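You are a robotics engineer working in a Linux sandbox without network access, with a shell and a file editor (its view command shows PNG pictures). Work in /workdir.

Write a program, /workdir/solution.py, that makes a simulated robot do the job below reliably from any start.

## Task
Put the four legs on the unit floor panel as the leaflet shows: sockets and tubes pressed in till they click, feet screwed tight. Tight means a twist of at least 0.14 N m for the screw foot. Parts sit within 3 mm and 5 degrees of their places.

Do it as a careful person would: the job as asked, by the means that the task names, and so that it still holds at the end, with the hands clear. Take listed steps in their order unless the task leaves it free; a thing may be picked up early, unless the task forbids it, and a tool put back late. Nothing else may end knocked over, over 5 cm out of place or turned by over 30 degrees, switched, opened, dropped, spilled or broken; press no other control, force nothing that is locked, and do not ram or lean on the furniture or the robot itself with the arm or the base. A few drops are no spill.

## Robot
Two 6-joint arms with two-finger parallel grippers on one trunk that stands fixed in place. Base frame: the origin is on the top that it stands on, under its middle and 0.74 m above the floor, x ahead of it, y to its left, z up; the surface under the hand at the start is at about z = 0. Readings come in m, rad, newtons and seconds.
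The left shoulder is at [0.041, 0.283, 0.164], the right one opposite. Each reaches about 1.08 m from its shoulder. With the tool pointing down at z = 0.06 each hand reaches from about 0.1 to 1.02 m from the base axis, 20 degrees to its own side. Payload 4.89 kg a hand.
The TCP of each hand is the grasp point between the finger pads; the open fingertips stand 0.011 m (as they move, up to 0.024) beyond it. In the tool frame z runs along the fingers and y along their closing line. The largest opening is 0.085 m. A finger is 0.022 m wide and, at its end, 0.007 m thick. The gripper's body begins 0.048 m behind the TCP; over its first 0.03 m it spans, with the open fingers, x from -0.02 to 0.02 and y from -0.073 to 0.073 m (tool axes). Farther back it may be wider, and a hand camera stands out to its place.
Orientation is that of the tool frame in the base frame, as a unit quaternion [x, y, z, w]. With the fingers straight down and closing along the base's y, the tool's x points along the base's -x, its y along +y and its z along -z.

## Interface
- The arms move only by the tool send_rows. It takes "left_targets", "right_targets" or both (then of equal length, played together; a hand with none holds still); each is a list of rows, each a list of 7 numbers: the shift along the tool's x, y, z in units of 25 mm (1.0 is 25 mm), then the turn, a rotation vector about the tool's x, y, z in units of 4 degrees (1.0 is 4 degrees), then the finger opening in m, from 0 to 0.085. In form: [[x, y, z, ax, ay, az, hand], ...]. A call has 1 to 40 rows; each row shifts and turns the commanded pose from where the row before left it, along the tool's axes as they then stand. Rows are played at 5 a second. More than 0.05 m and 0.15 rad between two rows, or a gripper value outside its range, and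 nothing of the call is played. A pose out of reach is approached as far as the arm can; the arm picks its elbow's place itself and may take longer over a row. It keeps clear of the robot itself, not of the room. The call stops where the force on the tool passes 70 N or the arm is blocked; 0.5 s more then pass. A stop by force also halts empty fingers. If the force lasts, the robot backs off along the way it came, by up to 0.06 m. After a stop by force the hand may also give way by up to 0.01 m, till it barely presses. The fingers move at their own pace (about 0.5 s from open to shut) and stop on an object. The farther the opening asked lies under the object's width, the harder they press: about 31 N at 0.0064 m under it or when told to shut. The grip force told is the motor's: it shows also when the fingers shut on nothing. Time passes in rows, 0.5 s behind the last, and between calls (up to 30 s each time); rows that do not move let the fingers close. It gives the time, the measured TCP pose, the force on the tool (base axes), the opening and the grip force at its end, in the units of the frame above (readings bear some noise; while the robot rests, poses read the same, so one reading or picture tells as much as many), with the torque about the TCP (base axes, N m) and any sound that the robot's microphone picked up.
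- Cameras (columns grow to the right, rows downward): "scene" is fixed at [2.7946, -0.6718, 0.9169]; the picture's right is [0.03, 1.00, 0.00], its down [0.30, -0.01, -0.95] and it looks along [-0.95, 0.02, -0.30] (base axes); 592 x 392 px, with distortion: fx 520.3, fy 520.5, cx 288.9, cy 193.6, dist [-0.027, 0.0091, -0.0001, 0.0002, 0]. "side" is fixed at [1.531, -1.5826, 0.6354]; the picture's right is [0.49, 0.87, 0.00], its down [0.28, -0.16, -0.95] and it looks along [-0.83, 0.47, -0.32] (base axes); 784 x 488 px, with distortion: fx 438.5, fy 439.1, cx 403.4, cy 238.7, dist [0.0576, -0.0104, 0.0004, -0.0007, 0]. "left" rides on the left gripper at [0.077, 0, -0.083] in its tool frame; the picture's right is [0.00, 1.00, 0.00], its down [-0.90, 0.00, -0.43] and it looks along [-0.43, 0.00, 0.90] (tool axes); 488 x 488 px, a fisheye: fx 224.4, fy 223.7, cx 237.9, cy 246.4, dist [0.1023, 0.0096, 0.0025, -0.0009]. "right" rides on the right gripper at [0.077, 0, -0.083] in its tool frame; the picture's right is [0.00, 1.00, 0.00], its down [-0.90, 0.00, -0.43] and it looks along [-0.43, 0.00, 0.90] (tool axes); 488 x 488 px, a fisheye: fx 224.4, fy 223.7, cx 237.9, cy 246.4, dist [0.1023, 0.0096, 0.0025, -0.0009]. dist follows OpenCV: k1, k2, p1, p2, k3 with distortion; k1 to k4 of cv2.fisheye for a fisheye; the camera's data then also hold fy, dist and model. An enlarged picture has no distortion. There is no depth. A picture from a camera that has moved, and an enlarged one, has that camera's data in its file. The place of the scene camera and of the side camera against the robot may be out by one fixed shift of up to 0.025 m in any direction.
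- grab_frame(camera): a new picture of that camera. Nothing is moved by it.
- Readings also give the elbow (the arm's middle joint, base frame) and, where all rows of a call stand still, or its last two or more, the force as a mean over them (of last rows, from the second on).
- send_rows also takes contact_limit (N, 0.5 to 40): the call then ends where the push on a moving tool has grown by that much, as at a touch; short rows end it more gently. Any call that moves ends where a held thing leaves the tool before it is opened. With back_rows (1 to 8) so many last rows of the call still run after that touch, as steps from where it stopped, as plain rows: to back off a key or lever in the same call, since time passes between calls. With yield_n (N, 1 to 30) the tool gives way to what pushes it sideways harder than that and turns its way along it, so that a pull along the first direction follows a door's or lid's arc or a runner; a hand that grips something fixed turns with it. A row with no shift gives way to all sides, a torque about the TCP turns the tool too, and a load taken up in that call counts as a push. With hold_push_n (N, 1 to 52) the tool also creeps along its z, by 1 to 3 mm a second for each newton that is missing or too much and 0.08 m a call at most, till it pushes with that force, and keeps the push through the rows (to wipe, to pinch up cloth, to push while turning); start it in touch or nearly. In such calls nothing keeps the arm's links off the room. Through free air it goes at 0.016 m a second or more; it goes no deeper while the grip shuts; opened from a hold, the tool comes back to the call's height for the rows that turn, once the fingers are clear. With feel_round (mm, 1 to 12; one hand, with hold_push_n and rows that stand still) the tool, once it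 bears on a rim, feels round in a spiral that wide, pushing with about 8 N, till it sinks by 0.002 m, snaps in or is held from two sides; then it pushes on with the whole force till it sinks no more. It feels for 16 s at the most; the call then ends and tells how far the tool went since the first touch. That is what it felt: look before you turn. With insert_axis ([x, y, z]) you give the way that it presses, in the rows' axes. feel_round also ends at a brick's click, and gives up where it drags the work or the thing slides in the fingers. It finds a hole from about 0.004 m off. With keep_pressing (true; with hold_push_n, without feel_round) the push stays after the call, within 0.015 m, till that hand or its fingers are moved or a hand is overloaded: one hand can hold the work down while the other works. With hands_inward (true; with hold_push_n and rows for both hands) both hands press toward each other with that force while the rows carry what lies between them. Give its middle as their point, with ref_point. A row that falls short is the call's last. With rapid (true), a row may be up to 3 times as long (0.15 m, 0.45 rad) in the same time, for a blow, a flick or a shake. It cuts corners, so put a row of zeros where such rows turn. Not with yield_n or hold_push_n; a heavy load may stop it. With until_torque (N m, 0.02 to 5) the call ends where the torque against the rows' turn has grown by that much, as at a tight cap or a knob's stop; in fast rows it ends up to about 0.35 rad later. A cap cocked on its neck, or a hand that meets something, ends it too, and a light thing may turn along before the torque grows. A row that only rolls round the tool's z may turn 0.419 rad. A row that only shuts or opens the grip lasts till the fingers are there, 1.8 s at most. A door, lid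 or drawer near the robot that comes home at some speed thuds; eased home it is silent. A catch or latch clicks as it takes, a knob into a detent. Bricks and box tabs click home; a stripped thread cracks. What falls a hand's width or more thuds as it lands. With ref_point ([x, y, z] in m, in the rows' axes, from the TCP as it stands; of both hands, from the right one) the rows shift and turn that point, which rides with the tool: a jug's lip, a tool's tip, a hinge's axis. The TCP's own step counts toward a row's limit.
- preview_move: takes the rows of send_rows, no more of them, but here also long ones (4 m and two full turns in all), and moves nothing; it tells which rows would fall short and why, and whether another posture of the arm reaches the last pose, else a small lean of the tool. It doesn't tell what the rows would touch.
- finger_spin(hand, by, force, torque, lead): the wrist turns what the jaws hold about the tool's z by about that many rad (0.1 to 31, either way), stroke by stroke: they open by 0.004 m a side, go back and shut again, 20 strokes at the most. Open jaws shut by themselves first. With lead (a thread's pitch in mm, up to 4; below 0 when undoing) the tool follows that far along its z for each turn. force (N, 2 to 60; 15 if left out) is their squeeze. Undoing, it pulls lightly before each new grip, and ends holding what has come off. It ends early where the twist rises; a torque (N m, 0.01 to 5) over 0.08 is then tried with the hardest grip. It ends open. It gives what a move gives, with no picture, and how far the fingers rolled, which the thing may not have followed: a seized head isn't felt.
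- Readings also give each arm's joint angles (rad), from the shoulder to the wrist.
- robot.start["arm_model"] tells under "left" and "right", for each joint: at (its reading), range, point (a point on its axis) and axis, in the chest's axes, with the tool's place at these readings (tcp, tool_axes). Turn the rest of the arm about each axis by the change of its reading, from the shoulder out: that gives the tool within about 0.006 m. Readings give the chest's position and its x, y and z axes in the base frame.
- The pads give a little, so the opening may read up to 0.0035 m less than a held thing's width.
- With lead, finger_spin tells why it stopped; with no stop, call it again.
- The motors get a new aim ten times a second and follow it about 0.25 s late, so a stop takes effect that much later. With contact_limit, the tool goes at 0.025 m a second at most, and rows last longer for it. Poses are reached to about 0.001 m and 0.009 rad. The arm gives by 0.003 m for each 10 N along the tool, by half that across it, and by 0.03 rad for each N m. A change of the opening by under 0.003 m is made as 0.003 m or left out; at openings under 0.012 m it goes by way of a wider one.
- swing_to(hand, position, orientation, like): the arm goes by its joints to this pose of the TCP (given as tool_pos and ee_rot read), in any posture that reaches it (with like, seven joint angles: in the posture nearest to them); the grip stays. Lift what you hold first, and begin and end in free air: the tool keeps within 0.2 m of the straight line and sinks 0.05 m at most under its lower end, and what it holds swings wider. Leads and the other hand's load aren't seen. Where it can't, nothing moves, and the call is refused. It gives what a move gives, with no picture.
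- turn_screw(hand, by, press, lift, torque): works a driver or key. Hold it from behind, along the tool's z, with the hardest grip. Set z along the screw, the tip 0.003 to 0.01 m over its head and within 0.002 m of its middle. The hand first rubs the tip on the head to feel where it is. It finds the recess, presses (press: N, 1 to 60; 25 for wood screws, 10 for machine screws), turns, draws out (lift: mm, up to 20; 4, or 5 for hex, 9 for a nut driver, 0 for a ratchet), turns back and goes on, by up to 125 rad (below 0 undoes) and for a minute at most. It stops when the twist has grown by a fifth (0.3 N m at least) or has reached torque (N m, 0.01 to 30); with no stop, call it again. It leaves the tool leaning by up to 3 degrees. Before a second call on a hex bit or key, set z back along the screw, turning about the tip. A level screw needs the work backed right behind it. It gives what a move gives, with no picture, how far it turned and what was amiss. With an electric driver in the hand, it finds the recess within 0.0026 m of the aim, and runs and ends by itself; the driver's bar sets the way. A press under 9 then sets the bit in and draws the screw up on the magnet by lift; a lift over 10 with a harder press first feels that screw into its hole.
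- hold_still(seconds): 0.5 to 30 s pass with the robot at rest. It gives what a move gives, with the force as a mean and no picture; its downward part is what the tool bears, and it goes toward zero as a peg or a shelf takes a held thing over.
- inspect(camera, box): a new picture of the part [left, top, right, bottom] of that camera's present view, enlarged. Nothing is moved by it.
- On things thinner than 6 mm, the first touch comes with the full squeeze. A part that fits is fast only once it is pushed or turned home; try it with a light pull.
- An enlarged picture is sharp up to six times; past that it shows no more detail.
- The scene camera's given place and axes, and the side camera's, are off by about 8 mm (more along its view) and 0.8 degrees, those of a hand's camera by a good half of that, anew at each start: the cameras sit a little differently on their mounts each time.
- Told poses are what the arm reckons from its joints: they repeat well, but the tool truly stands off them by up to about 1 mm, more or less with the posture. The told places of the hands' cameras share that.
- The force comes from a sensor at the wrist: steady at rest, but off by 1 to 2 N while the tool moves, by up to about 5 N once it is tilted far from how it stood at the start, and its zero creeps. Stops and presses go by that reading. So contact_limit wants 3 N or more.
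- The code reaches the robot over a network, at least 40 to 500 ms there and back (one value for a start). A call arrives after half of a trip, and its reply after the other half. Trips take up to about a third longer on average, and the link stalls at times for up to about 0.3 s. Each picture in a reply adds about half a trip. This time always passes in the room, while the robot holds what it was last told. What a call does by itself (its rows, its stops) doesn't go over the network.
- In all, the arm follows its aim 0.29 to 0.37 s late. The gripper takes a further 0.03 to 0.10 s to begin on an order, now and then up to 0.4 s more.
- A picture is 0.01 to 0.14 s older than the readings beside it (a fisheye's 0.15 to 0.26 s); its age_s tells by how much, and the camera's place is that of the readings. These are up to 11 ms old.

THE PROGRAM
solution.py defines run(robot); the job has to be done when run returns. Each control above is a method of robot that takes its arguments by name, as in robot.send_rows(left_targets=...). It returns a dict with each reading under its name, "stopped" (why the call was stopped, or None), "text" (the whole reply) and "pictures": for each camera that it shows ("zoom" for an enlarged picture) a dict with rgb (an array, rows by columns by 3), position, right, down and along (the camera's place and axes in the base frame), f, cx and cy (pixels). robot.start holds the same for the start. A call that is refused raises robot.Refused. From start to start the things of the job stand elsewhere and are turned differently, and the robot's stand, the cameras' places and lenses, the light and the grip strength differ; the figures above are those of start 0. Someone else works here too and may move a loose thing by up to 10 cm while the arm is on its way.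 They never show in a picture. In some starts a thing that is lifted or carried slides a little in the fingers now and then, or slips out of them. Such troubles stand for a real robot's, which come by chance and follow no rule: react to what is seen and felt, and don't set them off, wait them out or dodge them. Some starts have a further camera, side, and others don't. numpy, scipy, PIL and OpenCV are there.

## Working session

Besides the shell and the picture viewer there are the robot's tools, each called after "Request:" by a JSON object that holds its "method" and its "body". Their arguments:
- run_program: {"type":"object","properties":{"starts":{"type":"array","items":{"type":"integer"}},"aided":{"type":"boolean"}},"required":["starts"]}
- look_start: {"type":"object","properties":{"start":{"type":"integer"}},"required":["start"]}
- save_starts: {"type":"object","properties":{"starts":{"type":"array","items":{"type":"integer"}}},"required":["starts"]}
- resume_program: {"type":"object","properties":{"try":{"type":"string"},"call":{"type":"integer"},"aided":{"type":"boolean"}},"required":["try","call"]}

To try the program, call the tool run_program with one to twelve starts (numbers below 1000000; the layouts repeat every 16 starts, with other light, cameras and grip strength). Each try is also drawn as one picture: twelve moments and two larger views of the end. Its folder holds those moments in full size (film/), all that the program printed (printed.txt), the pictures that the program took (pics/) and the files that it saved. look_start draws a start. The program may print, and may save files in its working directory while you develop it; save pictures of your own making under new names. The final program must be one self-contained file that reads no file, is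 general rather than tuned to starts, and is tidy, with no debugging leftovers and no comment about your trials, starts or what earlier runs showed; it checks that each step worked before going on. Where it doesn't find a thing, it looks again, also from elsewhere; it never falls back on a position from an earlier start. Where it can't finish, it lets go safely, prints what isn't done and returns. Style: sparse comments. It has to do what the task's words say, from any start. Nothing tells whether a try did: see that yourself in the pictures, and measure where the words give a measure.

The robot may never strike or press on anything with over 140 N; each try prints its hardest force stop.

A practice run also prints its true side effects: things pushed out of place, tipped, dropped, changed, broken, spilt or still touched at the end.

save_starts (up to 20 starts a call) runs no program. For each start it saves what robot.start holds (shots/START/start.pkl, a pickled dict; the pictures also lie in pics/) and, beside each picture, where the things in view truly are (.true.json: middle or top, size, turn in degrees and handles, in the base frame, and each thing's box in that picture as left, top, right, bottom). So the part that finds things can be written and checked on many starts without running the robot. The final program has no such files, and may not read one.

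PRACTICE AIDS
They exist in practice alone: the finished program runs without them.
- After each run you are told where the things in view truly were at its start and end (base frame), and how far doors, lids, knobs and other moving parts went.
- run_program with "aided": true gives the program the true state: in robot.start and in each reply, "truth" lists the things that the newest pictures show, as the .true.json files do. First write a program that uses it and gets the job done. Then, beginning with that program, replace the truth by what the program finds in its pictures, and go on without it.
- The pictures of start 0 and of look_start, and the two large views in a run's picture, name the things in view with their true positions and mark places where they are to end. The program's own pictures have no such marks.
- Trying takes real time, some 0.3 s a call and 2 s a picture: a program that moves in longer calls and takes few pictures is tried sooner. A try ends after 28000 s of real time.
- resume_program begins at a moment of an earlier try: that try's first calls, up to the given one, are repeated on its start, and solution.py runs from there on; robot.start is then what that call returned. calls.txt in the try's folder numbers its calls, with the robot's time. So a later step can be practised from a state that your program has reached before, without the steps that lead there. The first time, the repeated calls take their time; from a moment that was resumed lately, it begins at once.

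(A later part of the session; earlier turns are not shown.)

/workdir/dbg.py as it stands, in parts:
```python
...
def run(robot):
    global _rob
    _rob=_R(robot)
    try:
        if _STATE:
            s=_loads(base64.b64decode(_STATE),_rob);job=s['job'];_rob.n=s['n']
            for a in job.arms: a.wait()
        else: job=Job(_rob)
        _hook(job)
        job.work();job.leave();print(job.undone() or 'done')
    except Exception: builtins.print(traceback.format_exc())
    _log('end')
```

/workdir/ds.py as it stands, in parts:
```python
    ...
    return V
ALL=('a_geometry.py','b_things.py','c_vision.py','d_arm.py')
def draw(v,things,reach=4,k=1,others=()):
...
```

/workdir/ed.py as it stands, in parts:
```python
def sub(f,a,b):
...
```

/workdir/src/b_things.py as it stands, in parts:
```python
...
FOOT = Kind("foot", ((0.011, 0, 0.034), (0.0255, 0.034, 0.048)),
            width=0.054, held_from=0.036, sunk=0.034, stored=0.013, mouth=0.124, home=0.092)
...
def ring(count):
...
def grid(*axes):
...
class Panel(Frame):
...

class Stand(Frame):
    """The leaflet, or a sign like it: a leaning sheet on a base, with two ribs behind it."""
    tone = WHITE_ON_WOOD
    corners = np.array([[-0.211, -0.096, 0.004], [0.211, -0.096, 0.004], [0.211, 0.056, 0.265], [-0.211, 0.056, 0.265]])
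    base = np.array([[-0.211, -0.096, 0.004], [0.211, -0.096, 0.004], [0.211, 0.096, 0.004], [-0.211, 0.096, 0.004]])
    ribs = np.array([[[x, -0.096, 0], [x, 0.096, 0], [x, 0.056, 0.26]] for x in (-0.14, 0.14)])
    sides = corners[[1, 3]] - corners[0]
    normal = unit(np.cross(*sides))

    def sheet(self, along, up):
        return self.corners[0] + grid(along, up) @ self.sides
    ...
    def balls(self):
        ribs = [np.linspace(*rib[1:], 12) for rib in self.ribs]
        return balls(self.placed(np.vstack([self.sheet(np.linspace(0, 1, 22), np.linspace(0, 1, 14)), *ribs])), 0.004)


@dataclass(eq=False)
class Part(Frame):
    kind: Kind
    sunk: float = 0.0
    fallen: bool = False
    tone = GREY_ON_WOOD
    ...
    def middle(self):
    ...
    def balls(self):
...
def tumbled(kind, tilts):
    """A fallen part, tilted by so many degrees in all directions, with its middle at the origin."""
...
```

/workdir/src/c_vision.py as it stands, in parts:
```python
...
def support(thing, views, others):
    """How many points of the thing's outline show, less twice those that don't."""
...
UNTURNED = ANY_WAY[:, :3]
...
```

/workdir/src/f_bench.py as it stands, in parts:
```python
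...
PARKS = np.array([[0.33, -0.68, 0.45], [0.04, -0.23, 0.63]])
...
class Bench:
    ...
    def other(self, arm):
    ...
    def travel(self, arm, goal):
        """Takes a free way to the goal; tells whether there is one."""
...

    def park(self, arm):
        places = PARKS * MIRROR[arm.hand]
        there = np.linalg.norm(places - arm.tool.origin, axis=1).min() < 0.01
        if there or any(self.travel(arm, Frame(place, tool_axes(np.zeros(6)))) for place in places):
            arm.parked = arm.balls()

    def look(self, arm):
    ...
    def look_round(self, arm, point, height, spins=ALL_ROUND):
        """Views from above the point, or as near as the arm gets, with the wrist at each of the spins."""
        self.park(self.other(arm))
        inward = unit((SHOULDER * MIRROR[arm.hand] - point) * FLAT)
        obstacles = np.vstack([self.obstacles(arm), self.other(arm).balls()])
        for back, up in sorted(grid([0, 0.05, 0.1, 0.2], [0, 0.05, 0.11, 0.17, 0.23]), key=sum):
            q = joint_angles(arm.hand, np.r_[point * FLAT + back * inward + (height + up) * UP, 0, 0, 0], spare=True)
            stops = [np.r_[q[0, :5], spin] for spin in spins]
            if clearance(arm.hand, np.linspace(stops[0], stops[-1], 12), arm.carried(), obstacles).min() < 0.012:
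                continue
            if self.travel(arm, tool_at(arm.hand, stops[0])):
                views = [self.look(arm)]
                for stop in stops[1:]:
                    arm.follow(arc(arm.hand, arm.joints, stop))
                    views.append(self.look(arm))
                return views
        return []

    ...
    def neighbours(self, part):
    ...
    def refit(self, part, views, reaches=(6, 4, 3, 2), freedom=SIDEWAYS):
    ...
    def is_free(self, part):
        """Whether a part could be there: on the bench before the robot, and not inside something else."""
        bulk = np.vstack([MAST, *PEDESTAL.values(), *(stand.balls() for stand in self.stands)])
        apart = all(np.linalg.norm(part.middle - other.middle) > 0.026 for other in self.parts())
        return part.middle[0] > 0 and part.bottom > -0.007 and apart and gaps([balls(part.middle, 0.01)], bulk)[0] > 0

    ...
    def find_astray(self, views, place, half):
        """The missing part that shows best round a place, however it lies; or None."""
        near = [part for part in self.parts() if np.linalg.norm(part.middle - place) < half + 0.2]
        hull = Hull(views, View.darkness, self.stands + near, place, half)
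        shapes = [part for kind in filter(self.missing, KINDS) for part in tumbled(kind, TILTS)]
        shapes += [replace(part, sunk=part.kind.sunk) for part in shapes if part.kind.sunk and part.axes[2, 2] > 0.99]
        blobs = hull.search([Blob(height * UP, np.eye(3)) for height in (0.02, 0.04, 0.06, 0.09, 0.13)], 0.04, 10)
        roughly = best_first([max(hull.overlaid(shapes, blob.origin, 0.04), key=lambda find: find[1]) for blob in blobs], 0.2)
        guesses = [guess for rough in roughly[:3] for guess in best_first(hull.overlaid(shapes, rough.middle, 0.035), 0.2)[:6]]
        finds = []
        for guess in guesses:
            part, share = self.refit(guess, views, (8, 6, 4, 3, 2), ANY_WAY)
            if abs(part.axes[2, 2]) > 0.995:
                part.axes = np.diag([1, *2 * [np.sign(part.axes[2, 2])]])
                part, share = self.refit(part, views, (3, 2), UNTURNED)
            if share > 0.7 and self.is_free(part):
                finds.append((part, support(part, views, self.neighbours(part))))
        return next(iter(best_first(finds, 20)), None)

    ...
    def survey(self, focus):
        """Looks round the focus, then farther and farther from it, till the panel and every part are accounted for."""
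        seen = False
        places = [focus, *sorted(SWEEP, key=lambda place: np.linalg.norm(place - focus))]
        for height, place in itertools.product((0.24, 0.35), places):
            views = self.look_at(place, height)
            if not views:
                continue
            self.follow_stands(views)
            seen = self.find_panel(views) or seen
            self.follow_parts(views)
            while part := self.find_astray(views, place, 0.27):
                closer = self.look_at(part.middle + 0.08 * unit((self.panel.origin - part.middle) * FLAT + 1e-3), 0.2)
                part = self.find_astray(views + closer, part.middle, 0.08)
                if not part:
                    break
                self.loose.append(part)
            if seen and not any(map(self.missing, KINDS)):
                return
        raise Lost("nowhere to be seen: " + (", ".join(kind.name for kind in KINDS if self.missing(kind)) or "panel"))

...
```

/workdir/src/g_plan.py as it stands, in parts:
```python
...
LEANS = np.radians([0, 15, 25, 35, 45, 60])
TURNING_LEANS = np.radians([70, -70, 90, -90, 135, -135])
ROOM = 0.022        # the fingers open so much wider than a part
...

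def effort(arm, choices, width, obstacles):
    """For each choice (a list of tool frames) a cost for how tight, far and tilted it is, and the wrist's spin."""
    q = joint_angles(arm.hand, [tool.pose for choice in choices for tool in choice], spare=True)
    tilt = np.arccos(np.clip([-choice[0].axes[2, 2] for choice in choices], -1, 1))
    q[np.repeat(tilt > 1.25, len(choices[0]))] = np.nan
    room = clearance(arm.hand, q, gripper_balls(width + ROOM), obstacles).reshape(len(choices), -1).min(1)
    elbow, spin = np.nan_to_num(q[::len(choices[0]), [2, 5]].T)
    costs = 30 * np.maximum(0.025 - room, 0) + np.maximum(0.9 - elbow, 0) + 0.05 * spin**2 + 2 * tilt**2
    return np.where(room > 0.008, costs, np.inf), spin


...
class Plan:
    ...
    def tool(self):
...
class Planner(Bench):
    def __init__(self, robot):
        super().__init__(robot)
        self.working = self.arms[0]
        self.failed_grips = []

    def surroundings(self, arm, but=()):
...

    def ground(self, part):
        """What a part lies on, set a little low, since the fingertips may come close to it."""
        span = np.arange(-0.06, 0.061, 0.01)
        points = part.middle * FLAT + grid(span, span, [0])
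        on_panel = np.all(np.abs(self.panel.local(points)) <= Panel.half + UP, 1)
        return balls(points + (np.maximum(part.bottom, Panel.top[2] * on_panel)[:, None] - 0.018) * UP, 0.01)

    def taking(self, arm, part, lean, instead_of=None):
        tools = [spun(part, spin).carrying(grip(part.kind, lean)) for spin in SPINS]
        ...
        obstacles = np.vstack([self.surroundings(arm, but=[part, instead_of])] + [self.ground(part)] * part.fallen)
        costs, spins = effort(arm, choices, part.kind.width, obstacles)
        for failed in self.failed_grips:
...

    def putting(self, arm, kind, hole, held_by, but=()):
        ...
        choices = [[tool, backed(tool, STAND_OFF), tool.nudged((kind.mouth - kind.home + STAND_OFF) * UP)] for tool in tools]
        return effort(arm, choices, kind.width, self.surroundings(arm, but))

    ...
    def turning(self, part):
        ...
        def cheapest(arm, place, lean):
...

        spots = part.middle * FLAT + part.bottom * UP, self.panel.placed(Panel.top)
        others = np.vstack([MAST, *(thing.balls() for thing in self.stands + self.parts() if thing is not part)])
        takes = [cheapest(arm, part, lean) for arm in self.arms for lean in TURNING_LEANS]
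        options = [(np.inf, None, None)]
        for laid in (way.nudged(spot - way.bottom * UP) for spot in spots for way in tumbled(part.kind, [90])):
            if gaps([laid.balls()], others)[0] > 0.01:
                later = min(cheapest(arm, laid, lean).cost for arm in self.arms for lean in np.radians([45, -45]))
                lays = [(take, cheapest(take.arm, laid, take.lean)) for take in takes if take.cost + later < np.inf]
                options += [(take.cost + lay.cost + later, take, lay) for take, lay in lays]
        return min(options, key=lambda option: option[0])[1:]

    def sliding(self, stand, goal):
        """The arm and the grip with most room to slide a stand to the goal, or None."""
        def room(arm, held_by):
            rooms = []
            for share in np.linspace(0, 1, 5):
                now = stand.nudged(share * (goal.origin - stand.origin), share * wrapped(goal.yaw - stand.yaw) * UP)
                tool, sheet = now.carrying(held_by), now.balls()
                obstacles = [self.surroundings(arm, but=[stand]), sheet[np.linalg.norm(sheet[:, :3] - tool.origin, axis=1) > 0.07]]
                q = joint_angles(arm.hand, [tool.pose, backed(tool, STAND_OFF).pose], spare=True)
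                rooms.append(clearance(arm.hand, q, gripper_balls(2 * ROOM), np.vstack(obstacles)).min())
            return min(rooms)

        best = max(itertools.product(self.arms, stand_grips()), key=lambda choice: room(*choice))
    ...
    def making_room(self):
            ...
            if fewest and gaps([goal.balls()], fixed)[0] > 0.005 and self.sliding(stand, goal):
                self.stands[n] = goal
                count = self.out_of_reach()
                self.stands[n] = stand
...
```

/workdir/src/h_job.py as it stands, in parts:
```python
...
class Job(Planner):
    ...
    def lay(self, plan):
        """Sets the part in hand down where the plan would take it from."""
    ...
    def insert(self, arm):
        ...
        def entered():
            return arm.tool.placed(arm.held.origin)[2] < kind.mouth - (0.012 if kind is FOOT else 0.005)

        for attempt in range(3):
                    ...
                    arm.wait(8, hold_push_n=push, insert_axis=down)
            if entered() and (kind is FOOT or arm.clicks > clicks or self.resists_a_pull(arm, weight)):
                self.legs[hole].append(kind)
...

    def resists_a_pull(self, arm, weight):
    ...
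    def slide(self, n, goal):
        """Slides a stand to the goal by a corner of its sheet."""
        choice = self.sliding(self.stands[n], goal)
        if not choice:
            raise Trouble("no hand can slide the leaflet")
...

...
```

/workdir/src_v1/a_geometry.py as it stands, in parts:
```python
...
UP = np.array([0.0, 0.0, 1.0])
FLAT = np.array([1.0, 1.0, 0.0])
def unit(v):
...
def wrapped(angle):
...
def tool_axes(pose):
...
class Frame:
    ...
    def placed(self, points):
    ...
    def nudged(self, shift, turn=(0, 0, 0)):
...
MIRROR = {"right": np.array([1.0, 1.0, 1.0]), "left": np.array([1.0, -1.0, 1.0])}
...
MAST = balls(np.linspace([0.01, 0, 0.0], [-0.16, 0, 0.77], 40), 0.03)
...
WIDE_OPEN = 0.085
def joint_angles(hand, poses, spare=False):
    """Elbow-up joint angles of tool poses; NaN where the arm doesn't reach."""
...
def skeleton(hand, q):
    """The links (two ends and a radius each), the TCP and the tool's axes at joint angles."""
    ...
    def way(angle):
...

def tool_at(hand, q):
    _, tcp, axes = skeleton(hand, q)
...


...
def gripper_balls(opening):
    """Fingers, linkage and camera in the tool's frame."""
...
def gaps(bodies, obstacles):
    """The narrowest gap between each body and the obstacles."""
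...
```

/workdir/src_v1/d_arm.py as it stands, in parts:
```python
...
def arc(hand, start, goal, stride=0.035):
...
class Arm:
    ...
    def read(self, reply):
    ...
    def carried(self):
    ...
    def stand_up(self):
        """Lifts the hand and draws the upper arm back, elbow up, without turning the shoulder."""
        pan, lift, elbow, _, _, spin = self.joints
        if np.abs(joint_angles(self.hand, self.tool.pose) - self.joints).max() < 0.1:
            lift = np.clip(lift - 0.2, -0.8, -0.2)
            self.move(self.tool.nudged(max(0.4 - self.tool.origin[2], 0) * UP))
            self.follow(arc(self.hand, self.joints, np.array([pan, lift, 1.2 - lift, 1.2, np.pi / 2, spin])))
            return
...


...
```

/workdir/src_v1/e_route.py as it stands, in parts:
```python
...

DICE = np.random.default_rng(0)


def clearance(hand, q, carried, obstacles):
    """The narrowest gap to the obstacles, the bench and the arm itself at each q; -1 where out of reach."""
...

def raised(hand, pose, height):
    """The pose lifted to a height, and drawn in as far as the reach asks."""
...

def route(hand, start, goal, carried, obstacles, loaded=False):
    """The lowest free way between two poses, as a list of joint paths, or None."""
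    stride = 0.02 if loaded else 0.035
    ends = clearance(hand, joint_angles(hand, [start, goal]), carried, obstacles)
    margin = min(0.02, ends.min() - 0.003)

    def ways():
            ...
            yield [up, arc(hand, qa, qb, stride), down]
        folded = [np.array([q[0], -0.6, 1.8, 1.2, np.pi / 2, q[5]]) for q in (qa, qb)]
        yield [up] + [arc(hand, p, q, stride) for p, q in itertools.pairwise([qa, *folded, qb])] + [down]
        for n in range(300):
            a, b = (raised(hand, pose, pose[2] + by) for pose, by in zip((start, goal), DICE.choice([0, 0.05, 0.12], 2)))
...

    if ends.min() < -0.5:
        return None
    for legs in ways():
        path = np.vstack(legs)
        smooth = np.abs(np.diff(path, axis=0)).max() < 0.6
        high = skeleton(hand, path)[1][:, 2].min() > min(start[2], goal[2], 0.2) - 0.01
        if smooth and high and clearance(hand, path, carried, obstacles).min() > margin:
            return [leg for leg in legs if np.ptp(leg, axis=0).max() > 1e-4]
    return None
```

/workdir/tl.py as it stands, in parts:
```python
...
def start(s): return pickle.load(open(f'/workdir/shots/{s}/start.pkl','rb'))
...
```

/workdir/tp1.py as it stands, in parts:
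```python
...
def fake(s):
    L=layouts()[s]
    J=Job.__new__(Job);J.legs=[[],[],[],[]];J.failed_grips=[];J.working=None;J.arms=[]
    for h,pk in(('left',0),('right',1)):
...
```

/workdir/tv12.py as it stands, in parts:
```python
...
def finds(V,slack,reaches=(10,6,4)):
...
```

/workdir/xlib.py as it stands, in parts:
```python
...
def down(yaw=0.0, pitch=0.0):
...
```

```bash
cd /workdir; cat > /tmp/e.py <<'E'
from ed import sub
# route: widest way if none is wide
sub('e_route.py','''    """The lowest free way between two poses, as a list of joint paths, or None."""''','''    """The lowest roomy way between two poses, else the least narrow one, as a list of joint paths; or None."""''')
sub('e_route.py','''    margin = min(0.02, ends.min() - 0.003)
''','''    roomy, narrowest = np.minimum([0.02, 0.005], ends.min() - 0.003)
''')
s=open('src/e_route.py').read()
a=s.index("    if ends.min() < -0.5:")
s=s[:a]+'''    if ends.min() < -0.5:
        return None
    best = None
    for legs in ways():
        path = np.vstack(legs)
        smooth = np.abs(np.diff(path, axis=0)).max() < 0.6
        if smooth and skeleton(hand, path)[1][:, 2].min() > min(start[2], goal[2], 0.2) - 0.01:
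            room = clearance(hand, path, carried, obstacles).min()
            if room > narrowest:
                best, narrowest = [leg for leg in legs if np.ptp(leg, axis=0).max() > 1e-4], room
            if room > roomy:
                break
    return best
'''
open('src/e_route.py','w').write(s)
sub('e_route.py','''        folded = [np.array([q[0], -0.6, 1.8, 1.2, np.pi / 2, q[5]]) for q in (qa, qb)]
        yield [up] + [arc(hand, p, q, stride) for p, q in itertools.pairwise([qa, *folded, qb])] + [down]
''','''        for lift in DRAWN_IN:
            stops = [qa, folded(qa[0], lift, qa[5]), folded(qb[0], lift, qb[5]), qb]
            yield [up] + [arc(hand, p, q, stride) for p, q in itertools.pairwise(stops)] + [down]
''')
sub('e_route.py','''DICE = np.random.default_rng(0)
''','''DICE = np.random.default_rng(0)
DRAWN_IN = (-0.6, -0.3, -0.9)   # angles of the upper arm at which it may swing past a stand
''')
sub('e_route.py','''def raised(hand, pose, height):''','''def swing(hand, pan, obstacles):
    """From where to where the drawn-in arm can swing, starting at this angle of its shoulder."""
    pans = np.arange(-3, 3.01, 0.1)
    rooms = [clearance(hand, [folded(angle, lift) for angle in pans], gripper_balls(0), obstacles) for lift in DRAWN_IN]
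    shut = pans[np.max(rooms, 0) < 0.006]
    return np.max(shut[shut < pan], initial=-np.pi), np.min(shut[shut > pan], initial=np.pi)


def raised(hand, pose, height):''')
sub('a_geometry.py','''def tool_at(hand, q):''','''def folded(pan, lift, spin=0.0):
    """Joint angles that hold the hand high and near the shoulder, fingers down."""
    return np.array([pan, lift, 1.2 - lift, 1.2, np.pi / 2, spin])


def tool_at(hand, q):''')
sub('d_arm.py','''            lift = np.clip(lift - 0.2, -0.8, -0.2)
''','')
sub('d_arm.py','np.array([pan, lift, 1.2 - lift, 1.2, np.pi / 2, spin])))','folded(pan, np.clip(lift - 0.2, -0.8, -0.2), spin)))')
sub('d_arm.py','pan, lift, elbow, _, _, spin = self.joints','pan, lift, *_, spin = self.joints')
# stands may be given a margin
sub('b_things.py','''class Stand(Frame):
    """The leaflet, or a sign like it: a leaning sheet on a base, with two ribs behind it."""
''','''@dataclass(eq=False)
class Stand(Frame):
    """The leaflet, or a sign like it: a leaning sheet on a base, with two ribs behind it."""
    doubt: float = 0.004   # how far off its place may be
''')
sub('b_things.py','*ribs])), 0.004)','''*ribs])), self.doubt)

    def way_to(self, goal):
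        shift, turn = goal.origin - self.origin, wrapped(goal.yaw - self.yaw) * UP
        return [self.nudged(share * shift, share * turn) for share in np.linspace(0, 1, 7)]''')
sub('g_plan.py','''            for share in np.linspace(0, 1, 5):
                now = stand.nudged(share * (goal.origin - stand.origin), share * wrapped(goal.yaw - stand.yaw) * UP)
''','''            for now in stand.way_to(goal):
''')
sub('g_plan.py','''np.vstack(obstacles)).min())
''','''np.vstack(obstacles)).min())
                rooms.append(gaps([sheet], self.other(arm).parked)[0] + 0.003)
''')
sub('g_plan.py','self.stands[n] = goal\n','self.stands[n] = replace(goal, doubt=0.014)\n')
sub('g_plan.py','def effort(arm, choices, width, obstacles):','def effort(arm, choices, width, obstacles, pans):')
sub('g_plan.py','''    q[np.repeat(tilt > 1.25, len(choices[0]))] = np.nan
''','''    q[np.repeat(tilt > 1.25, len(choices[0])) | (q[:, 0] < pans[0]) | (q[:, 0] > pans[1])] = np.nan
''')
sub('g_plan.py','effort(arm, choices, part.kind.width, obstacles)','effort(arm, choices, part.kind.width, obstacles, self.pans(arm))')
sub('g_plan.py','effort(arm, choices, kind.width, self.surroundings(arm, but))','effort(arm, choices, kind.width, self.surroundings(arm, but), self.pans(arm))')
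sub('g_plan.py','''    def ground(self, part):''','''    def pans(self, arm):
        """How far the stands let the shoulder turn."""
        key = arm, arm.joints[0], *self.stands
        if key not in self.swings:
            self.swings[key] = swing(arm.hand, arm.joints[0], np.vstack([stand.balls() for stand in self.stands]))
        return self.swings[key]

    def ground(self, part):''')
sub('g_plan.py','''        self.failed_grips = []
''','''        self.failed_grips, self.swings = [], {}
''')
sub('g_plan.py','[70, -70, 90, -90, 135, -135]','[70, -70, 90, -90, 120, -120, 135, -135]')
sub('g_plan.py','''        spots = part.middle * FLAT + part.bottom * UP, self.panel.placed(Panel.top)
''','''        under = part.middle * FLAT + part.bottom * UP
        spots = [under, self.panel.placed(Panel.top), *(under + 0.05 * ring(4))]
''')
sub('g_plan.py','''        options = [(np.inf, None, None)]
        for laid in (way.nudged(spot - way.bottom * UP) for spot in spots for way in tumbled(part.kind, [90])):
            if gaps([laid.balls()], others)[0] > 0.01:
                later = min(cheapest(arm, laid, lean).cost for arm in self.arms for lean in np.radians([45, -45]))
                lays = [(take, cheapest(take.arm, laid, take.lean)) for take in takes if take.cost + later < np.inf]
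                options += [(take.cost + lay.cost + later, take, lay) for take, lay in lays]
        return min(options, key=lambda option: option[0])[1:]
''','''        for spot in spots:
            options = []
            for laid in (way.nudged(spot - way.bottom * UP) for way in tumbled(part.kind, [90])):
                if gaps([laid.balls()], np.vstack([others, self.ground(laid)]))[0] > 0.005:
                    later = min(cheapest(arm, laid, lean).cost for arm in self.arms for lean in np.radians([45, -45]))
                    lays = [(take, cheapest(take.arm, laid, take.lean)) for take in takes if take.cost + later < np.inf]
                    options += [(take.cost + lay.cost + later, take, lay) for take, lay in lays if lay.cost < np.inf]
            if options:
                return min(options, key=lambda option: option[0])[1:]
        return None, None
''')
sub('f_bench.py','''    def park(self, arm):
        places = PARKS * MIRROR[arm.hand]
        there = np.linalg.norm(places - arm.tool.origin, axis=1).min() < 0.01
        if there or any(self.travel(arm, Frame(place, tool_axes(np.zeros(6)))) for place in places):
            arm.parked = arm.balls()
''','''    def park(self, arm, clear_of=MAST):
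        parks = [Frame(place, tool_axes(np.zeros(6))) for place in PARKS * MIRROR[arm.hand]]
        parks = [park for park in parks if clearance(arm.hand, joint_angles(arm.hand, park.pose), arm.carried(), clear_of)[0] > 0.005]
        there = any(np.linalg.norm(park.origin - arm.tool.origin) < 0.01 for park in parks)
        if there or any(self.travel(arm, park) for park in parks):
            arm.parked = arm.balls()
''')
sub('h_job.py','''        choice = self.sliding(self.stands[n], goal)
''','''        for arm in self.working, self.other(self.working):
            self.park(arm, clear_of=np.vstack([stand.balls() for stand in self.stands[n].way_to(goal)]))
        choice = self.sliding(self.stands[n], goal)
''')
# looks
sub('f_bench.py','''                views = [self.look(arm)]
''','''                arm.opening = 0 if arm.held else WIDE_OPEN
                views = [self.look(arm)]
''')
sub('f_bench.py','''            if clearance(arm.hand, np.linspace(stops[0], stops[-1], 12), arm.carried(), obstacles).min() < 0.012:''','''            if clearance(arm.hand, np.linspace(stops[0], stops[-1], 12), carried, obstacles).min() < 0.012:''')
sub('f_bench.py','''        for back, up in sorted(grid([0, 0.05''','''        carried = arm.carried() if arm.held else gripper_balls(WIDE_OPEN)
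        for back, up in sorted(grid([0, 0.05''')
sub('f_bench.py','''part.middle + 0.08 * unit((self.panel.origin - part.middle) * FLAT + 1e-3), 0.2)''','''part.middle + 0.13 * unit((self.panel.origin - part.middle) * FLAT + 1e-3), 0.19)''')
sub('f_bench.py','''            if abs(part.axes[2, 2]) > 0.995:
                part.axes = np.diag([1, *2 * [np.sign(part.axes[2, 2])]])
                part, share = self.refit(part, views, (3, 2), UNTURNED)
            if share > 0.7 and self.is_free(part):
                finds.append((part, support(part, views, self.neighbours(part))))
''','''            ways = [(part, share, 1)]
            if abs(part.axes[2, 2]) > 0.94:
                plumb = replace(part, axes=np.diag([1, *2 * [np.sign(part.axes[2, 2])]]))
                ways.append((*self.refit(plumb.nudged(part.middle - plumb.middle), views, (6, 4, 3, 2), UNTURNED), 1.15))
            for part, share, odds in ways:
                if share > 0.7 and self.is_free(part):
                    finds.append((part, odds * support(part, views, self.neighbours(part))))
''')
sub('f_bench.py','''        return part.middle[0] > 0 and part.bottom > -0.007 and apart''','''        above = replace(part, sunk=0).bottom > -0.007
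        return part.middle[0] > 0 and above and apart''')
# foot seating
sub('h_job.py','''            return arm.tool.placed(arm.held.origin)[2] < kind.mouth - (0.012 if kind is FOOT else 0.005)
''','''            height = arm.tool.placed(arm.held.origin)[2]
            return kind.home + 0.002 < height < kind.mouth - 0.012 if kind is FOOT else height < kind.mouth - 0.005
''')
sub('h_job.py','''            if entered() and (kind is FOOT or arm.clicks > clicks or self.resists_a_pull(arm, weight)):''','''            if arm.clicks > clicks or entered() and (kind is FOOT or self.resists_a_pull(arm, weight)):''')
E
PYTHONPATH=. python3 /tmp/e.py; grep -n "Job.__new__" tp1.py; sed -i 's/J.failed_grips=\[\];/J.failed_grips=[];J.swings={};/' tp1.py; sed -i "s/            s=_loads(base64.b64decode(_STATE),_rob);job=s\['job'\];_rob.n=s\['n'\]/            s=_loads(base64.b64decode(_STATE),_rob);job=s['job'];_rob.n=s['n'];job.swings={}/" dbg.py; sed -i "s/^def state(f): .*/def state(f):\n    s=_loads(open(f,'rb').read(),R());s['job'].swings={};return s/" rp.py; ./mk.sh dbg; (python3 tp1.py 0 1 2 3 4 5 6 7 > /tmp/a.txt 2>&1 & python3 tp1.py 8 9 10 11 12 13 14 15 > /tmp/b.txt 2>&1; wait); cat /tmp/a.txt /tmp/b.txt
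```

```text
6:    J=Job.__new__(Job);J.legs=[[],[],[],[]];J.failed_grips=[];J.working=None;J.arms=[]
1527
0 n=12 (array([-0.18,  0.02,  0.  ]), 'left') r-0 r-0 r-0 r-0 | r-0 r-0 r-0 l-0 | r-0 r-0 r-0 r-0 | 44.8
1 n=12 r+15 r-0 l+35 l+15 | l-35 r-0 l+15 l-0 | r-0 r-0 r-0 r-0 | 11.4
2 n=12 (array([-0.09,  0.01,  0.  ]), 'left') r-0 r-0 r-0 r-0 | r-0 r-0 r-0 l-0 | r-0 r-0 r-0 r-0 | 17.8
3 n=12 r+25 r-0 l+35 l+15 | l-35 r-0 l+15 r-0 | r-0 r-0 r-0 r-0 | 9.8
4 n=12 l-45 l+15 l-45 l+15 | l-45 l-0 l+15 l-0 | l-0 l-0 l-0 l-0 | 6.4
5 n=12 l-45 l+15 l+35 l+15 | l+45 l-0 l+15 r-0 | r-0 r-0 r-0 r-0 | 12.6
6 n=12 l-45 r-15 l-45 l+15 | l+45 r-0 l+25 r-0 | r-0 r-0 r-0 r-0 | 12.7
7 n=12 l+35 l+15 l+35 l+15 | l-35 l-0 l+15 l-0 | r-0 r-0 l-0 r-0 | 9.9
8 n=12 l-45 l+15 l-45 l+15 | l+45 l-0 l+15 l-0 | l-0 r-0 l-0 l-0 | 10.9
9 n=12 r-0 r-0 r-0 r-0 | r+15 l-0 l-0 l-0 | l-15 l-25 l-0 l-15 | 4.8
10 n=12 r-0 l-0 r-0 l-0 | r+15 l-0 l-0 l-0 | l-15 l-25 l-0 l-15 | 4.9
11 n=12 r-0 r-0 r-0 r-0 | r+15 r+25 r-0 l+15 | r-0 r-0 r-0 l-0 | 3.8
12 n=12 l+25 l+15 l+25 l+15 | l-25 l-0 l+15 l-0 | l-0 r-0 l-0 l-0 | 4.9
13 n=12 r-0 r-0 r-0 l-0 | l-0 l-0 l-0 l-0 | l-15 l-25 l-0 l-15 | 2.9
14 n=12 (array([-0.18,  0.02,  0.  ]), 'left') r-0 r-0 r-0 r-0 | r-0 r-0 r-0 l-0 | r-0 r-0 r-0 r-0 | 29.3
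15 n=12 r-0 r-0 r-0 r-0 | r+15 l-0 l-0 l-0 | l-15 l-25 l-0 l-15 | 3.6
```

```bash
cd /workdir && ls && wc -l src/*.py && cat mk.sh && ls runs | tail -20
```

```text
dbg.py
ds.py
e1.py
e2.py
e3.py
e4.py
e5.py
e6.py
e7.py
e8.py
ed.py
h1.py
h2.py
h3.py
kin.py
lay.pkl
lay.py
lg.sh
lib.py
mk.sh
mont.py
mounts.pkl
pics
rp.py
runs
ser.py
shots
sm.sh
solution.py
src
src_v1
start0
t1.py
t2.py
t3.py
t4.py
t5.py
t6.py
t7.py
tl.py
tp1.py
tp2.py
tp3.py
tp4.py
tp5.py
tp6.py
tp7.py
tv1.py
tv10.py
tv11.py
tv12.py
tv13.py
tv14.py
tv15.py
tv16.py
tv17.py
tv18.py
tv19.py
tv2.py
tv20.py
tv21.py
tv22.py
tv23.py
tv24.py
tv25.py
tv3.py
tv4.py
tv5.py
tv6.py
tv7.py
tv8.py
tv9.py
v
xlib.py
  183 src/a_geometry.py
  199 src/b_things.py
  203 src/c_vision.py
  136 src/d_arm.py
   73 src/e_route.py
  248 src/f_bench.py
  181 src/g_plan.py
  304 src/h_job.py
 1527 total
#!/bin/bash
# mk.sh : final | mk.sh dbg [state.pkl|-] [hook.py]
cd /workdir && cat src/*.py ser.py > lib.py && cat src/*.py > solution.py
if [ -n "$1" ]; then cat ser.py dbg.py >> solution.py
  if [ -n "$2" ] && [ "$2" != - ]; then echo "_STATE='$(base64 -w0 $2)'" >> solution.py; fi
  if [ -n "$3" ]; then cat $3 >> solution.py; fi
fi
python3 -c "import solution" && cat src/*.py | wc -l
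022_start29
023_start109
023_start25
023_start27
023_start28
023_start35
023_start36
024_start26
024_start31
024_start33
024_start59
025_start112
025_start122
025_start127
026_start128
026_start129
026_start139
026_start143
027_start139
028_start139
```

```bash
cd /workdir && cat src/a_geometry.py src/b_things.py
```

```text
"""Fits the four legs (socket, tube, screw foot) to the unit floor panel.

A tool pose is [x, y, z, yaw, pitch, roll]; with all angles zero the fingers point down and
the hand's camera is on the robot's side of them.
"""
import itertools
from dataclasses import dataclass, replace
from functools import partial

import cv2
import numpy as np
from scipy import ndimage
from scipy.spatial.distance import cdist
from scipy.spatial.transform import Rotation

UP = np.array([0.0, 0.0, 1.0])
FLAT = np.array([1.0, 1.0, 0.0])


def unit(v):
    return v / (np.linalg.norm(v, axis=-1, keepdims=True) + 1e-12)


def dot(a, b):
    return np.sum(a * b, axis=-1)


def heading(angle):
    return np.stack([np.cos(angle), np.sin(angle), np.zeros_like(angle)], -1)


def turned(vectors, angle):
    return Rotation.from_rotvec(angle * UP).apply(vectors)


def wrapped(angle):
    return (angle + np.pi) % (2 * np.pi) - np.pi


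def tool_axes(pose):
    return Rotation.from_euler("ZYX", np.asarray(pose)[..., 3:] * [1, -1, 1]).as_matrix() * [-1, 1, -1]


def shifted(pose, by):
    return pose + np.r_[by, 0, 0, 0]


def balls(points, radius):
    return np.c_[np.reshape(points, (-1, 3)), np.full(np.size(points) // 3, radius)]


def swollen(body, by):
    return body + [0, 0, 0, by]


@dataclass(eq=False)
class Frame:
    origin: np.ndarray
    axes: np.ndarray

    @property
    def pose(self):
        return np.r_[self.origin, Rotation.from_matrix(self.axes * [-1, 1, -1]).as_euler("ZYX") * [1, -1, 1]]

    @property
    def yaw(self):
        return np.arctan2(self.axes[1, 0], self.axes[0, 0])

    def placed(self, points):
        return self.origin + points @ self.axes.T

    def local(self, points):
        return (points - self.origin) @ self.axes

    def carrying(self, other):
        """A thing given in this frame, as it stands outside."""
        return replace(other, origin=self.placed(other.origin), axes=self.axes @ other.axes)

    def seeing(self, other):
        return replace(other, origin=self.local(other.origin), axes=self.axes.T @ other.axes)

    def nudged(self, shift, turn=(0, 0, 0)):
        return replace(self, origin=self.origin + shift, axes=Rotation.from_rotvec(turn).as_matrix() @ self.axes)


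# ---------------------------------------------------------------- the arms' shape

MIRROR = {"right": np.array([1.0, 1.0, 1.0]), "left": np.array([1.0, -1.0, 1.0])}
SHOULDER = np.array([0.06, -0.42, 0.164])
UPPER_ARM, FOREARM, WRIST_ASIDE, WRIST_AHEAD, HAND = 0.425, 0.392, 0.134, 0.1, 0.242
JOINTS_FROM = np.array([-2.9, -1.6, 0.1, -1.1, 0.2, -3.02])
JOINTS_TO = np.array([2.9, 1.8, 2.82, 4.7, 2.9, 3.02])
SPARE = np.array([0.1, 0.1, 0.2, 0.1, 0.1, 0.08])   # plans keep so far from those ends
MAST = balls(np.linspace([0.01, 0, 0.0], [-0.16, 0, 0.77], 40), 0.03)
PEDESTAL = {hand: balls(np.linspace(SHOULDER * FLAT, SHOULDER, 6) * m, 0.068) for hand, m in MIRROR.items()}
ROOT_BALLS = 21   # so many of an arm's balls make its shoulder and upper arm
WIDE_OPEN = 0.085


def joint_angles(hand, poses, spare=False):
    """Elbow-up joint angles of tool poses; NaN where the arm doesn't reach."""
    poses = np.atleast_2d(poses)
    axes = tool_axes(poses)
    x, z = axes[:, :, 0] * MIRROR[hand], axes[:, :, 2] * MIRROR[hand]
    wrist = poses[:, :3] * MIRROR[hand] - HAND * z - SHOULDER
    radius = np.hypot(wrist[:, 0], wrist[:, 1])
    with np.errstate(invalid="ignore", divide="ignore"):
        pan = wrapped(np.arctan2(wrist[:, 1], wrist[:, 0]) - np.arcsin(WRIST_ASIDE / radius))
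        ahead, aside = heading(pan), heading(pan + np.pi / 2)
        link = unit(np.cross(z, aside))
        out, high = dot(wrist - WRIST_AHEAD * link, ahead), dot(wrist - WRIST_AHEAD * link, UP)
        elbow = np.arccos((out**2 + high**2 - UPPER_ARM**2 - FOREARM**2) / (2 * UPPER_ARM * FOREARM))
        lift = np.arctan2(out, high) - np.arctan2(FOREARM * np.sin(elbow), UPPER_ARM + FOREARM * np.cos(elbow))
        bend = lift + elbow - np.arctan2(-link[:, 2], dot(link, ahead))
        spin = np.arctan2(-dot(x, np.cross(z, link)), -dot(x, link))
        q = np.stack([pan, lift, elbow, bend, np.arccos(dot(z, aside)), spin], 1)
    within = np.all((q > JOINTS_FROM + spare * SPARE) & (q < JOINTS_TO - spare * SPARE), 1)
    q[~within | (radius < WRIST_ASIDE + 0.007 + 0.01 * spare)] = np.nan
    return q


def skeleton(hand, q):
    """The links (two ends and a radius each), the TCP and the tool's axes at joint angles."""
    q = np.atleast_2d(q)
    aside = heading(q[:, 0] + np.pi / 2)

    def way(angle):
        return np.sin(angle)[:, None] * heading(q[:, 0]) + np.cos(angle)[:, None] * UP

    shoulder = SHOULDER + 0 * aside
    elbow = shoulder + UPPER_ARM * way(q[:, 1])
    end = elbow + FOREARM * way(q[:, 1] + q[:, 2])
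    link = way(q[:, 1] + q[:, 2] - q[:, 3] + np.pi / 2)
    wrist = end + WRIST_ASIDE * aside + WRIST_AHEAD * link
    z = np.cross(aside, link) * np.sin(q[:, 4:5]) + aside * np.cos(q[:, 4:5])
    x = -link * np.cos(q[:, 5:]) - np.cross(z, link) * np.sin(q[:, 5:])
    links = [(shoulder + 0.04 * aside, shoulder + 0.16 * aside, 0.06, 5),
             (shoulder + 0.138 * aside, elbow + 0.138 * aside, 0.052, 16),
             (elbow + 0.01 * aside, elbow + 0.147 * aside, 0.058, 5),
             (elbow, end, 0.04, 14),
             (end - 0.013 * aside, end + WRIST_ASIDE * aside, 0.042, 6),
             (wrist - 0.11 * link, wrist, 0.042, 5),
             (wrist - 0.02 * z, wrist + 0.135 * z, 0.043, 7)]
    m = MIRROR[hand]
    return ([(a * m, b * m, r, n) for a, b, r, n in links], (wrist + HAND * z) * m,
            np.stack([x * m, np.cross(z * m, x * m), z * m], -1))


def folded(pan, lift, spin=0.0):
    """Joint angles that hold the hand high and near the shoulder, fingers down."""
    return np.array([pan, lift, 1.2 - lift, 1.2, np.pi / 2, spin])


def tool_at(hand, q):
    _, tcp, axes = skeleton(hand, q)
    return Frame(tcp[0], axes[0])


def fingertip(opening):
    return 0.023 - 0.002 * (opening / 0.04) ** 2.3


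def gripper_balls(opening):
    """Fingers, linkage and camera in the tool's frame."""
    pad, tip = opening / 2 + 0.005, fingertip(opening) - 0.006
    side = np.vstack([balls([[x, pad, z] for x in (-0.006, 0.006) for z in np.linspace(tip, tip - 0.03, 5)], 0.006),
                      balls([[x, pad + 0.008, tip - 0.042] for x in (-0.007, 0.007)], 0.012),
                      balls([[0, 0.7 * pad + 0.022, -0.055], [0, 0.4 * pad + 0.035, -0.08], [0, 0.02, -0.068]], 0.02)])
    return np.vstack([side, side * [1, -1, 1, 1], [[0.08, 0, -0.098, 0.026], [0.05, 0, -0.12, 0.025]]])


def arm_balls(hand, q, carried):
    """The arm and what rides on its tool as balls: one array of [x, y, z, radius] for each q."""
    links, tcp, axes = skeleton(hand, q)
    centres = [np.linspace(a, b, n, axis=1) for a, b, _, n in links]
    centres.append(tcp[:, None] + np.einsum("nij,kj->nki", axes, carried[:, :3]))
    radii = np.concatenate([np.full(n, r) for _, _, r, n in links] + [carried[:, 3]])
    return np.dstack([np.concatenate(centres, 1), np.tile(radii, (len(tcp), 1))])


def gaps(bodies, obstacles):
    """The narrowest gap between each body and the obstacles."""
    return np.array([(cdist(b[:, :3], obstacles[:, :3]) - obstacles[:, 3] - b[:, 3:]).min() for b in bodies])


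# ---------------------------------------------------------------- the things on the bench
# In its own frame, each gives its outline (points, tangents, ways to the brighter side) and
# samples (points inside it, points around it); balls() is its bulk where it stands.

RED, BLUE = 0, 2
WHITE_ON_WOOD, GREY_ON_WOOD = np.float32([[0, 0, 1], [3.1, 0, -1.42]])   # mixes of the colours that show an edge best


@dataclass(frozen=True)
class Kind:
    """A part's shape and heights; lengths along it count from the end that goes in."""
    name: str
    profile: tuple   # cylinders: radius, from, to
    width: float     # between the fingers
    held_from: float  # how far down it the fingers go
    sunk: float      # how much of it the parts board hides
    stored: float    # height of its lower end on the parts board
    mouth: float     # height of the rim that it enters
    home: float      # height of its lower end when fitted


SOCKET = Kind("socket", ((0.006, 0, 0.012), (0.029, 0.012, 0.015), (0.021, 0.015, 0.042)),
              width=0.042, held_from=0.021, sunk=0.012, stored=0.011, mouth=0.018, home=0.006)
TUBE = Kind("tube", ((0.016, 0, 0.1),),
            width=0.032, held_from=0.052, sunk=0, stored=0.009, mouth=0.048, home=0.024)
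FOOT = Kind("foot", ((0.011, 0, 0.034), (0.0255, 0.034, 0.048)),
            width=0.054, held_from=0.036, sunk=0.034, stored=0.013, mouth=0.124, home=0.092)
KINDS = (SOCKET, TUBE, FOOT)


def ring(count):
    return heading(np.arange(count) * 2 * np.pi / count)


def grid(*axes):
    return np.array(list(itertools.product(*axes)))


def border(corners, spacing):
    points, tangents = [], []
    for a, b in zip(corners, np.roll(corners, -1, 0)):
        points.append(np.linspace(a, b, int(np.linalg.norm(b - a) / spacing))[1:-1])
        tangents.append(np.tile(unit(b - a), (len(points[-1]), 1)))
    return np.vstack(points), np.vstack(tangents), corners.mean(0) - np.vstack(points)


class Panel(Frame):
    tone = WHITE_ON_WOOD
    half, top, bore = np.array([0.132, 0.141, 0]), 0.018 * UP, 0.007
    square = np.array([[1, 1, 0], [-1, 1, 0], [-1, -1, 0], [1, -1, 0]])
    holes = square * [0.09, 0.095, 0] + top
    edge = border(square * half + top, 0.008)[0]

    def outline(self, eye):
        out = np.tile(ring(16), (4, 1))
        rims = np.repeat(self.holes, 16, 0) + self.bore * out, np.cross(UP, out), out
        return map(np.vstack, zip(border(self.square * self.half + self.top, 0.008), rims))

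    def samples(self):
        spread = np.linspace(-0.92, 0.92, 9)
        around = border(self.square * (self.half + 0.014) + self.top, 0.02)[0]
        return grid(spread, spread, [0]) * self.half + self.top, np.vstack([around] + 3 * [self.holes])


def piercing(plate, eye, points):
    """For the line from the eye through each point: how far along it meets a flat convex plate; NaN if it doesn't."""
    normal = unit(np.cross(plate[1] - plate[0], plate[2] - plate[1]))
    share = dot(plate[0] - eye, normal) / (dot(points - eye, normal) + 1e-12)
    inward = unit(np.cross(normal, np.roll(plate, -1, 0) - plate))
    depths = (eye + share[..., None] * (points - eye)) @ inward.T - dot(plate, inward)
    return np.where((share > 0) & (depths.min(-1) > -0.012), share, np.nan)


@dataclass(eq=False)
class Stand(Frame):
    """The leaflet, or a sign like it: a leaning sheet on a base, with two ribs behind it."""
    doubt: float = 0.004   # how far off its place may be
    tone = WHITE_ON_WOOD
    corners = np.array([[-0.211, -0.096, 0.004], [0.211, -0.096, 0.004], [0.211, 0.056, 0.265], [-0.211, 0.056, 0.265]])
    base = np.array([[-0.211, -0.096, 0.004], [0.211, -0.096, 0.004], [0.211, 0.096, 0.004], [-0.211, 0.096, 0.004]])
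    ribs = np.array([[[x, -0.096, 0], [x, 0.096, 0], [x, 0.056, 0.26]] for x in (-0.14, 0.14)])
    sides = corners[[1, 3]] - corners[0]
    normal = unit(np.cross(*sides))

    def sheet(self, along, up):
        return self.corners[0] + grid(along, up) @ self.sides

    def covers(self, eye, points):
        """Which of the points it hides from the eye; all in its own frame."""
        return np.any([piercing(plate, eye, points) < 1 for plate in (self.corners, *self.ribs)], 0)

    def outline(self, eye):
        pieces = []
        for plate, other in itertools.permutations([self.corners, self.base]):
            points, tangents, inward = border(plate, 0.012)
            beyond = points - 0.03 * unit(inward)
            free = np.isnan([piercing(behind, eye, beyond) for behind in (other, *self.ribs)]).all(0)
            pieces.append((points[free], tangents[free], inward[free]))
        return map(np.vstack, zip(*pieces))

    def samples(self):
        around = [self.sheet([-0.06, 1.06], np.linspace(0.15, 1, 6)), self.sheet(np.linspace(0, 1, 9), [1.08])]
        return self.sheet(np.linspace(0.03, 0.97, 9), np.linspace(0.15, 0.95, 6)), np.vstack(around)

    def balls(self):
        ribs = [np.linspace(*rib[1:], 12) for rib in self.ribs]
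        return balls(self.placed(np.vstack([self.sheet(np.linspace(0, 1, 22), np.linspace(0, 1, 14)), *ribs])), self.doubt)

    def way_to(self, goal):
        shift, turn = goal.origin - self.origin, wrapped(goal.yaw - self.yaw) * UP
        return [self.nudged(share * shift, share * turn) for share in np.linspace(0, 1, 7)]


@dataclass(eq=False)
class Part(Frame):
    kind: Kind
    sunk: float = 0.0
    fallen: bool = False
    tone = GREY_ON_WOOD

    @property
    def profile(self):
        return [cylinder for cylinder in self.kind.profile if cylinder[2] > self.sunk]

    @property
    def length(self):
        return self.kind.profile[-1][2]

    @property
    def middle(self):
        return self.placed(self.length / 2 * UP)

    @property
    def bottom(self):
        up = self.axes[2]
        return self.origin[2] + min(z * up[2] - radius * np.hypot(*up[:2]) for radius, *ends in self.profile for z in ends)

    def covers(self, eye, points):
        """Which lines from the eye through the points meet the part; all in its own frame."""
        rays = points - eye
        nearest = -dot(eye * FLAT, rays) / (dot(rays * FLAT, rays) + 1e-12)
        met = np.zeros(nearest.shape, bool)
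        for radius, low, high in self.profile:
            ends = np.sort([(z - eye[2]) / (rays[..., 2] + 1e-12) for z in (low, high)], 0)
            met |= np.linalg.norm((eye + np.clip(nearest, *ends)[..., None] * rays) * FLAT, axis=-1) < radius
        return met

    def outline(self, eye):
        pieces = []
        for radius, low, high in self.profile:
            out = ring(int(2000 * radius))
            pieces += [(radius * out + z * UP, np.cross(UP, out), radius * out + (z - (low + high) / 2) * UP)
                       for z in (low, high)]
            heights = np.arange(low + 0.002, high, 0.003)[:, None] * UP
            if np.hypot(*eye[:2]) > radius:
                aside = np.arctan2(eye[1], eye[0]) + np.arccos(radius / np.hypot(*eye[:2])) * np.array([-1, 1])
                pieces += [(radius * side + heights, UP + 0 * heights, side + 0 * heights) for side in heading(aside)]
        points, tangents, out = map(np.vstack, zip(*pieces))
        across = unit(np.cross(points - eye, tangents))
        free = ~self.covers(eye, points + 0.0003 * across * np.sign(dot(across, out))[:, None])
        return points[free], tangents[free], out[free]

    def samples(self):
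        hoops = [(radius, z) for radius, low, high in self.profile
                 for z in np.linspace(low, high, int((high - low) / 0.025) + 3)[1:-1]]
        widest = max(hoops)[0]
        around = [((radius + widest) / 2 + 0.009, z) for radius, z in hoops]
        around += [(hoops[0][0] / 2, self.sunk - 0.012), (hoops[-1][0] / 2, self.length + 0.012)]
        return (np.vstack([(radius - 0.004) * ring(8) + z * UP for radius, z in hoops]),
                np.vstack([radius * ring(8) + z * UP for radius, z in around]))

    def balls(self):
        hoops = [(radius - 0.006) * ring(int(400 * radius)) + z * UP for radius, low, high in self.profile
                 for z in np.linspace(max(low + 0.006, high - 0.1), high - 0.006, int((high - low) / 0.02) + 1)]
        return balls(self.placed(np.vstack(hoops)), 0.006)


class Blob(Frame):
    """Anything of about a part's size."""

    def samples(self):
        return 0.01 * ring(6), 0.06 * ring(12)


def level(cls, yaw):
    return cls(np.zeros(3), Rotation.from_rotvec(yaw * UP).as_matrix())


def upright(kind, point, height):
    return Part(point * FLAT + height * UP, np.eye(3), kind, kind.sunk)


def tumbled(kind, tilts):
    """A fallen part, tilted by so many degrees in all directions, with its middle at the origin."""
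    parts = [Part(np.zeros(3), Rotation.from_rotvec(np.radians(tilt) * way).as_matrix(), kind, fallen=True)
             for tilt in tilts for way in ring(1 + int(17.5 * np.sin(np.radians(tilt))))]
    return [part.nudged(-part.middle) for part in parts]
```

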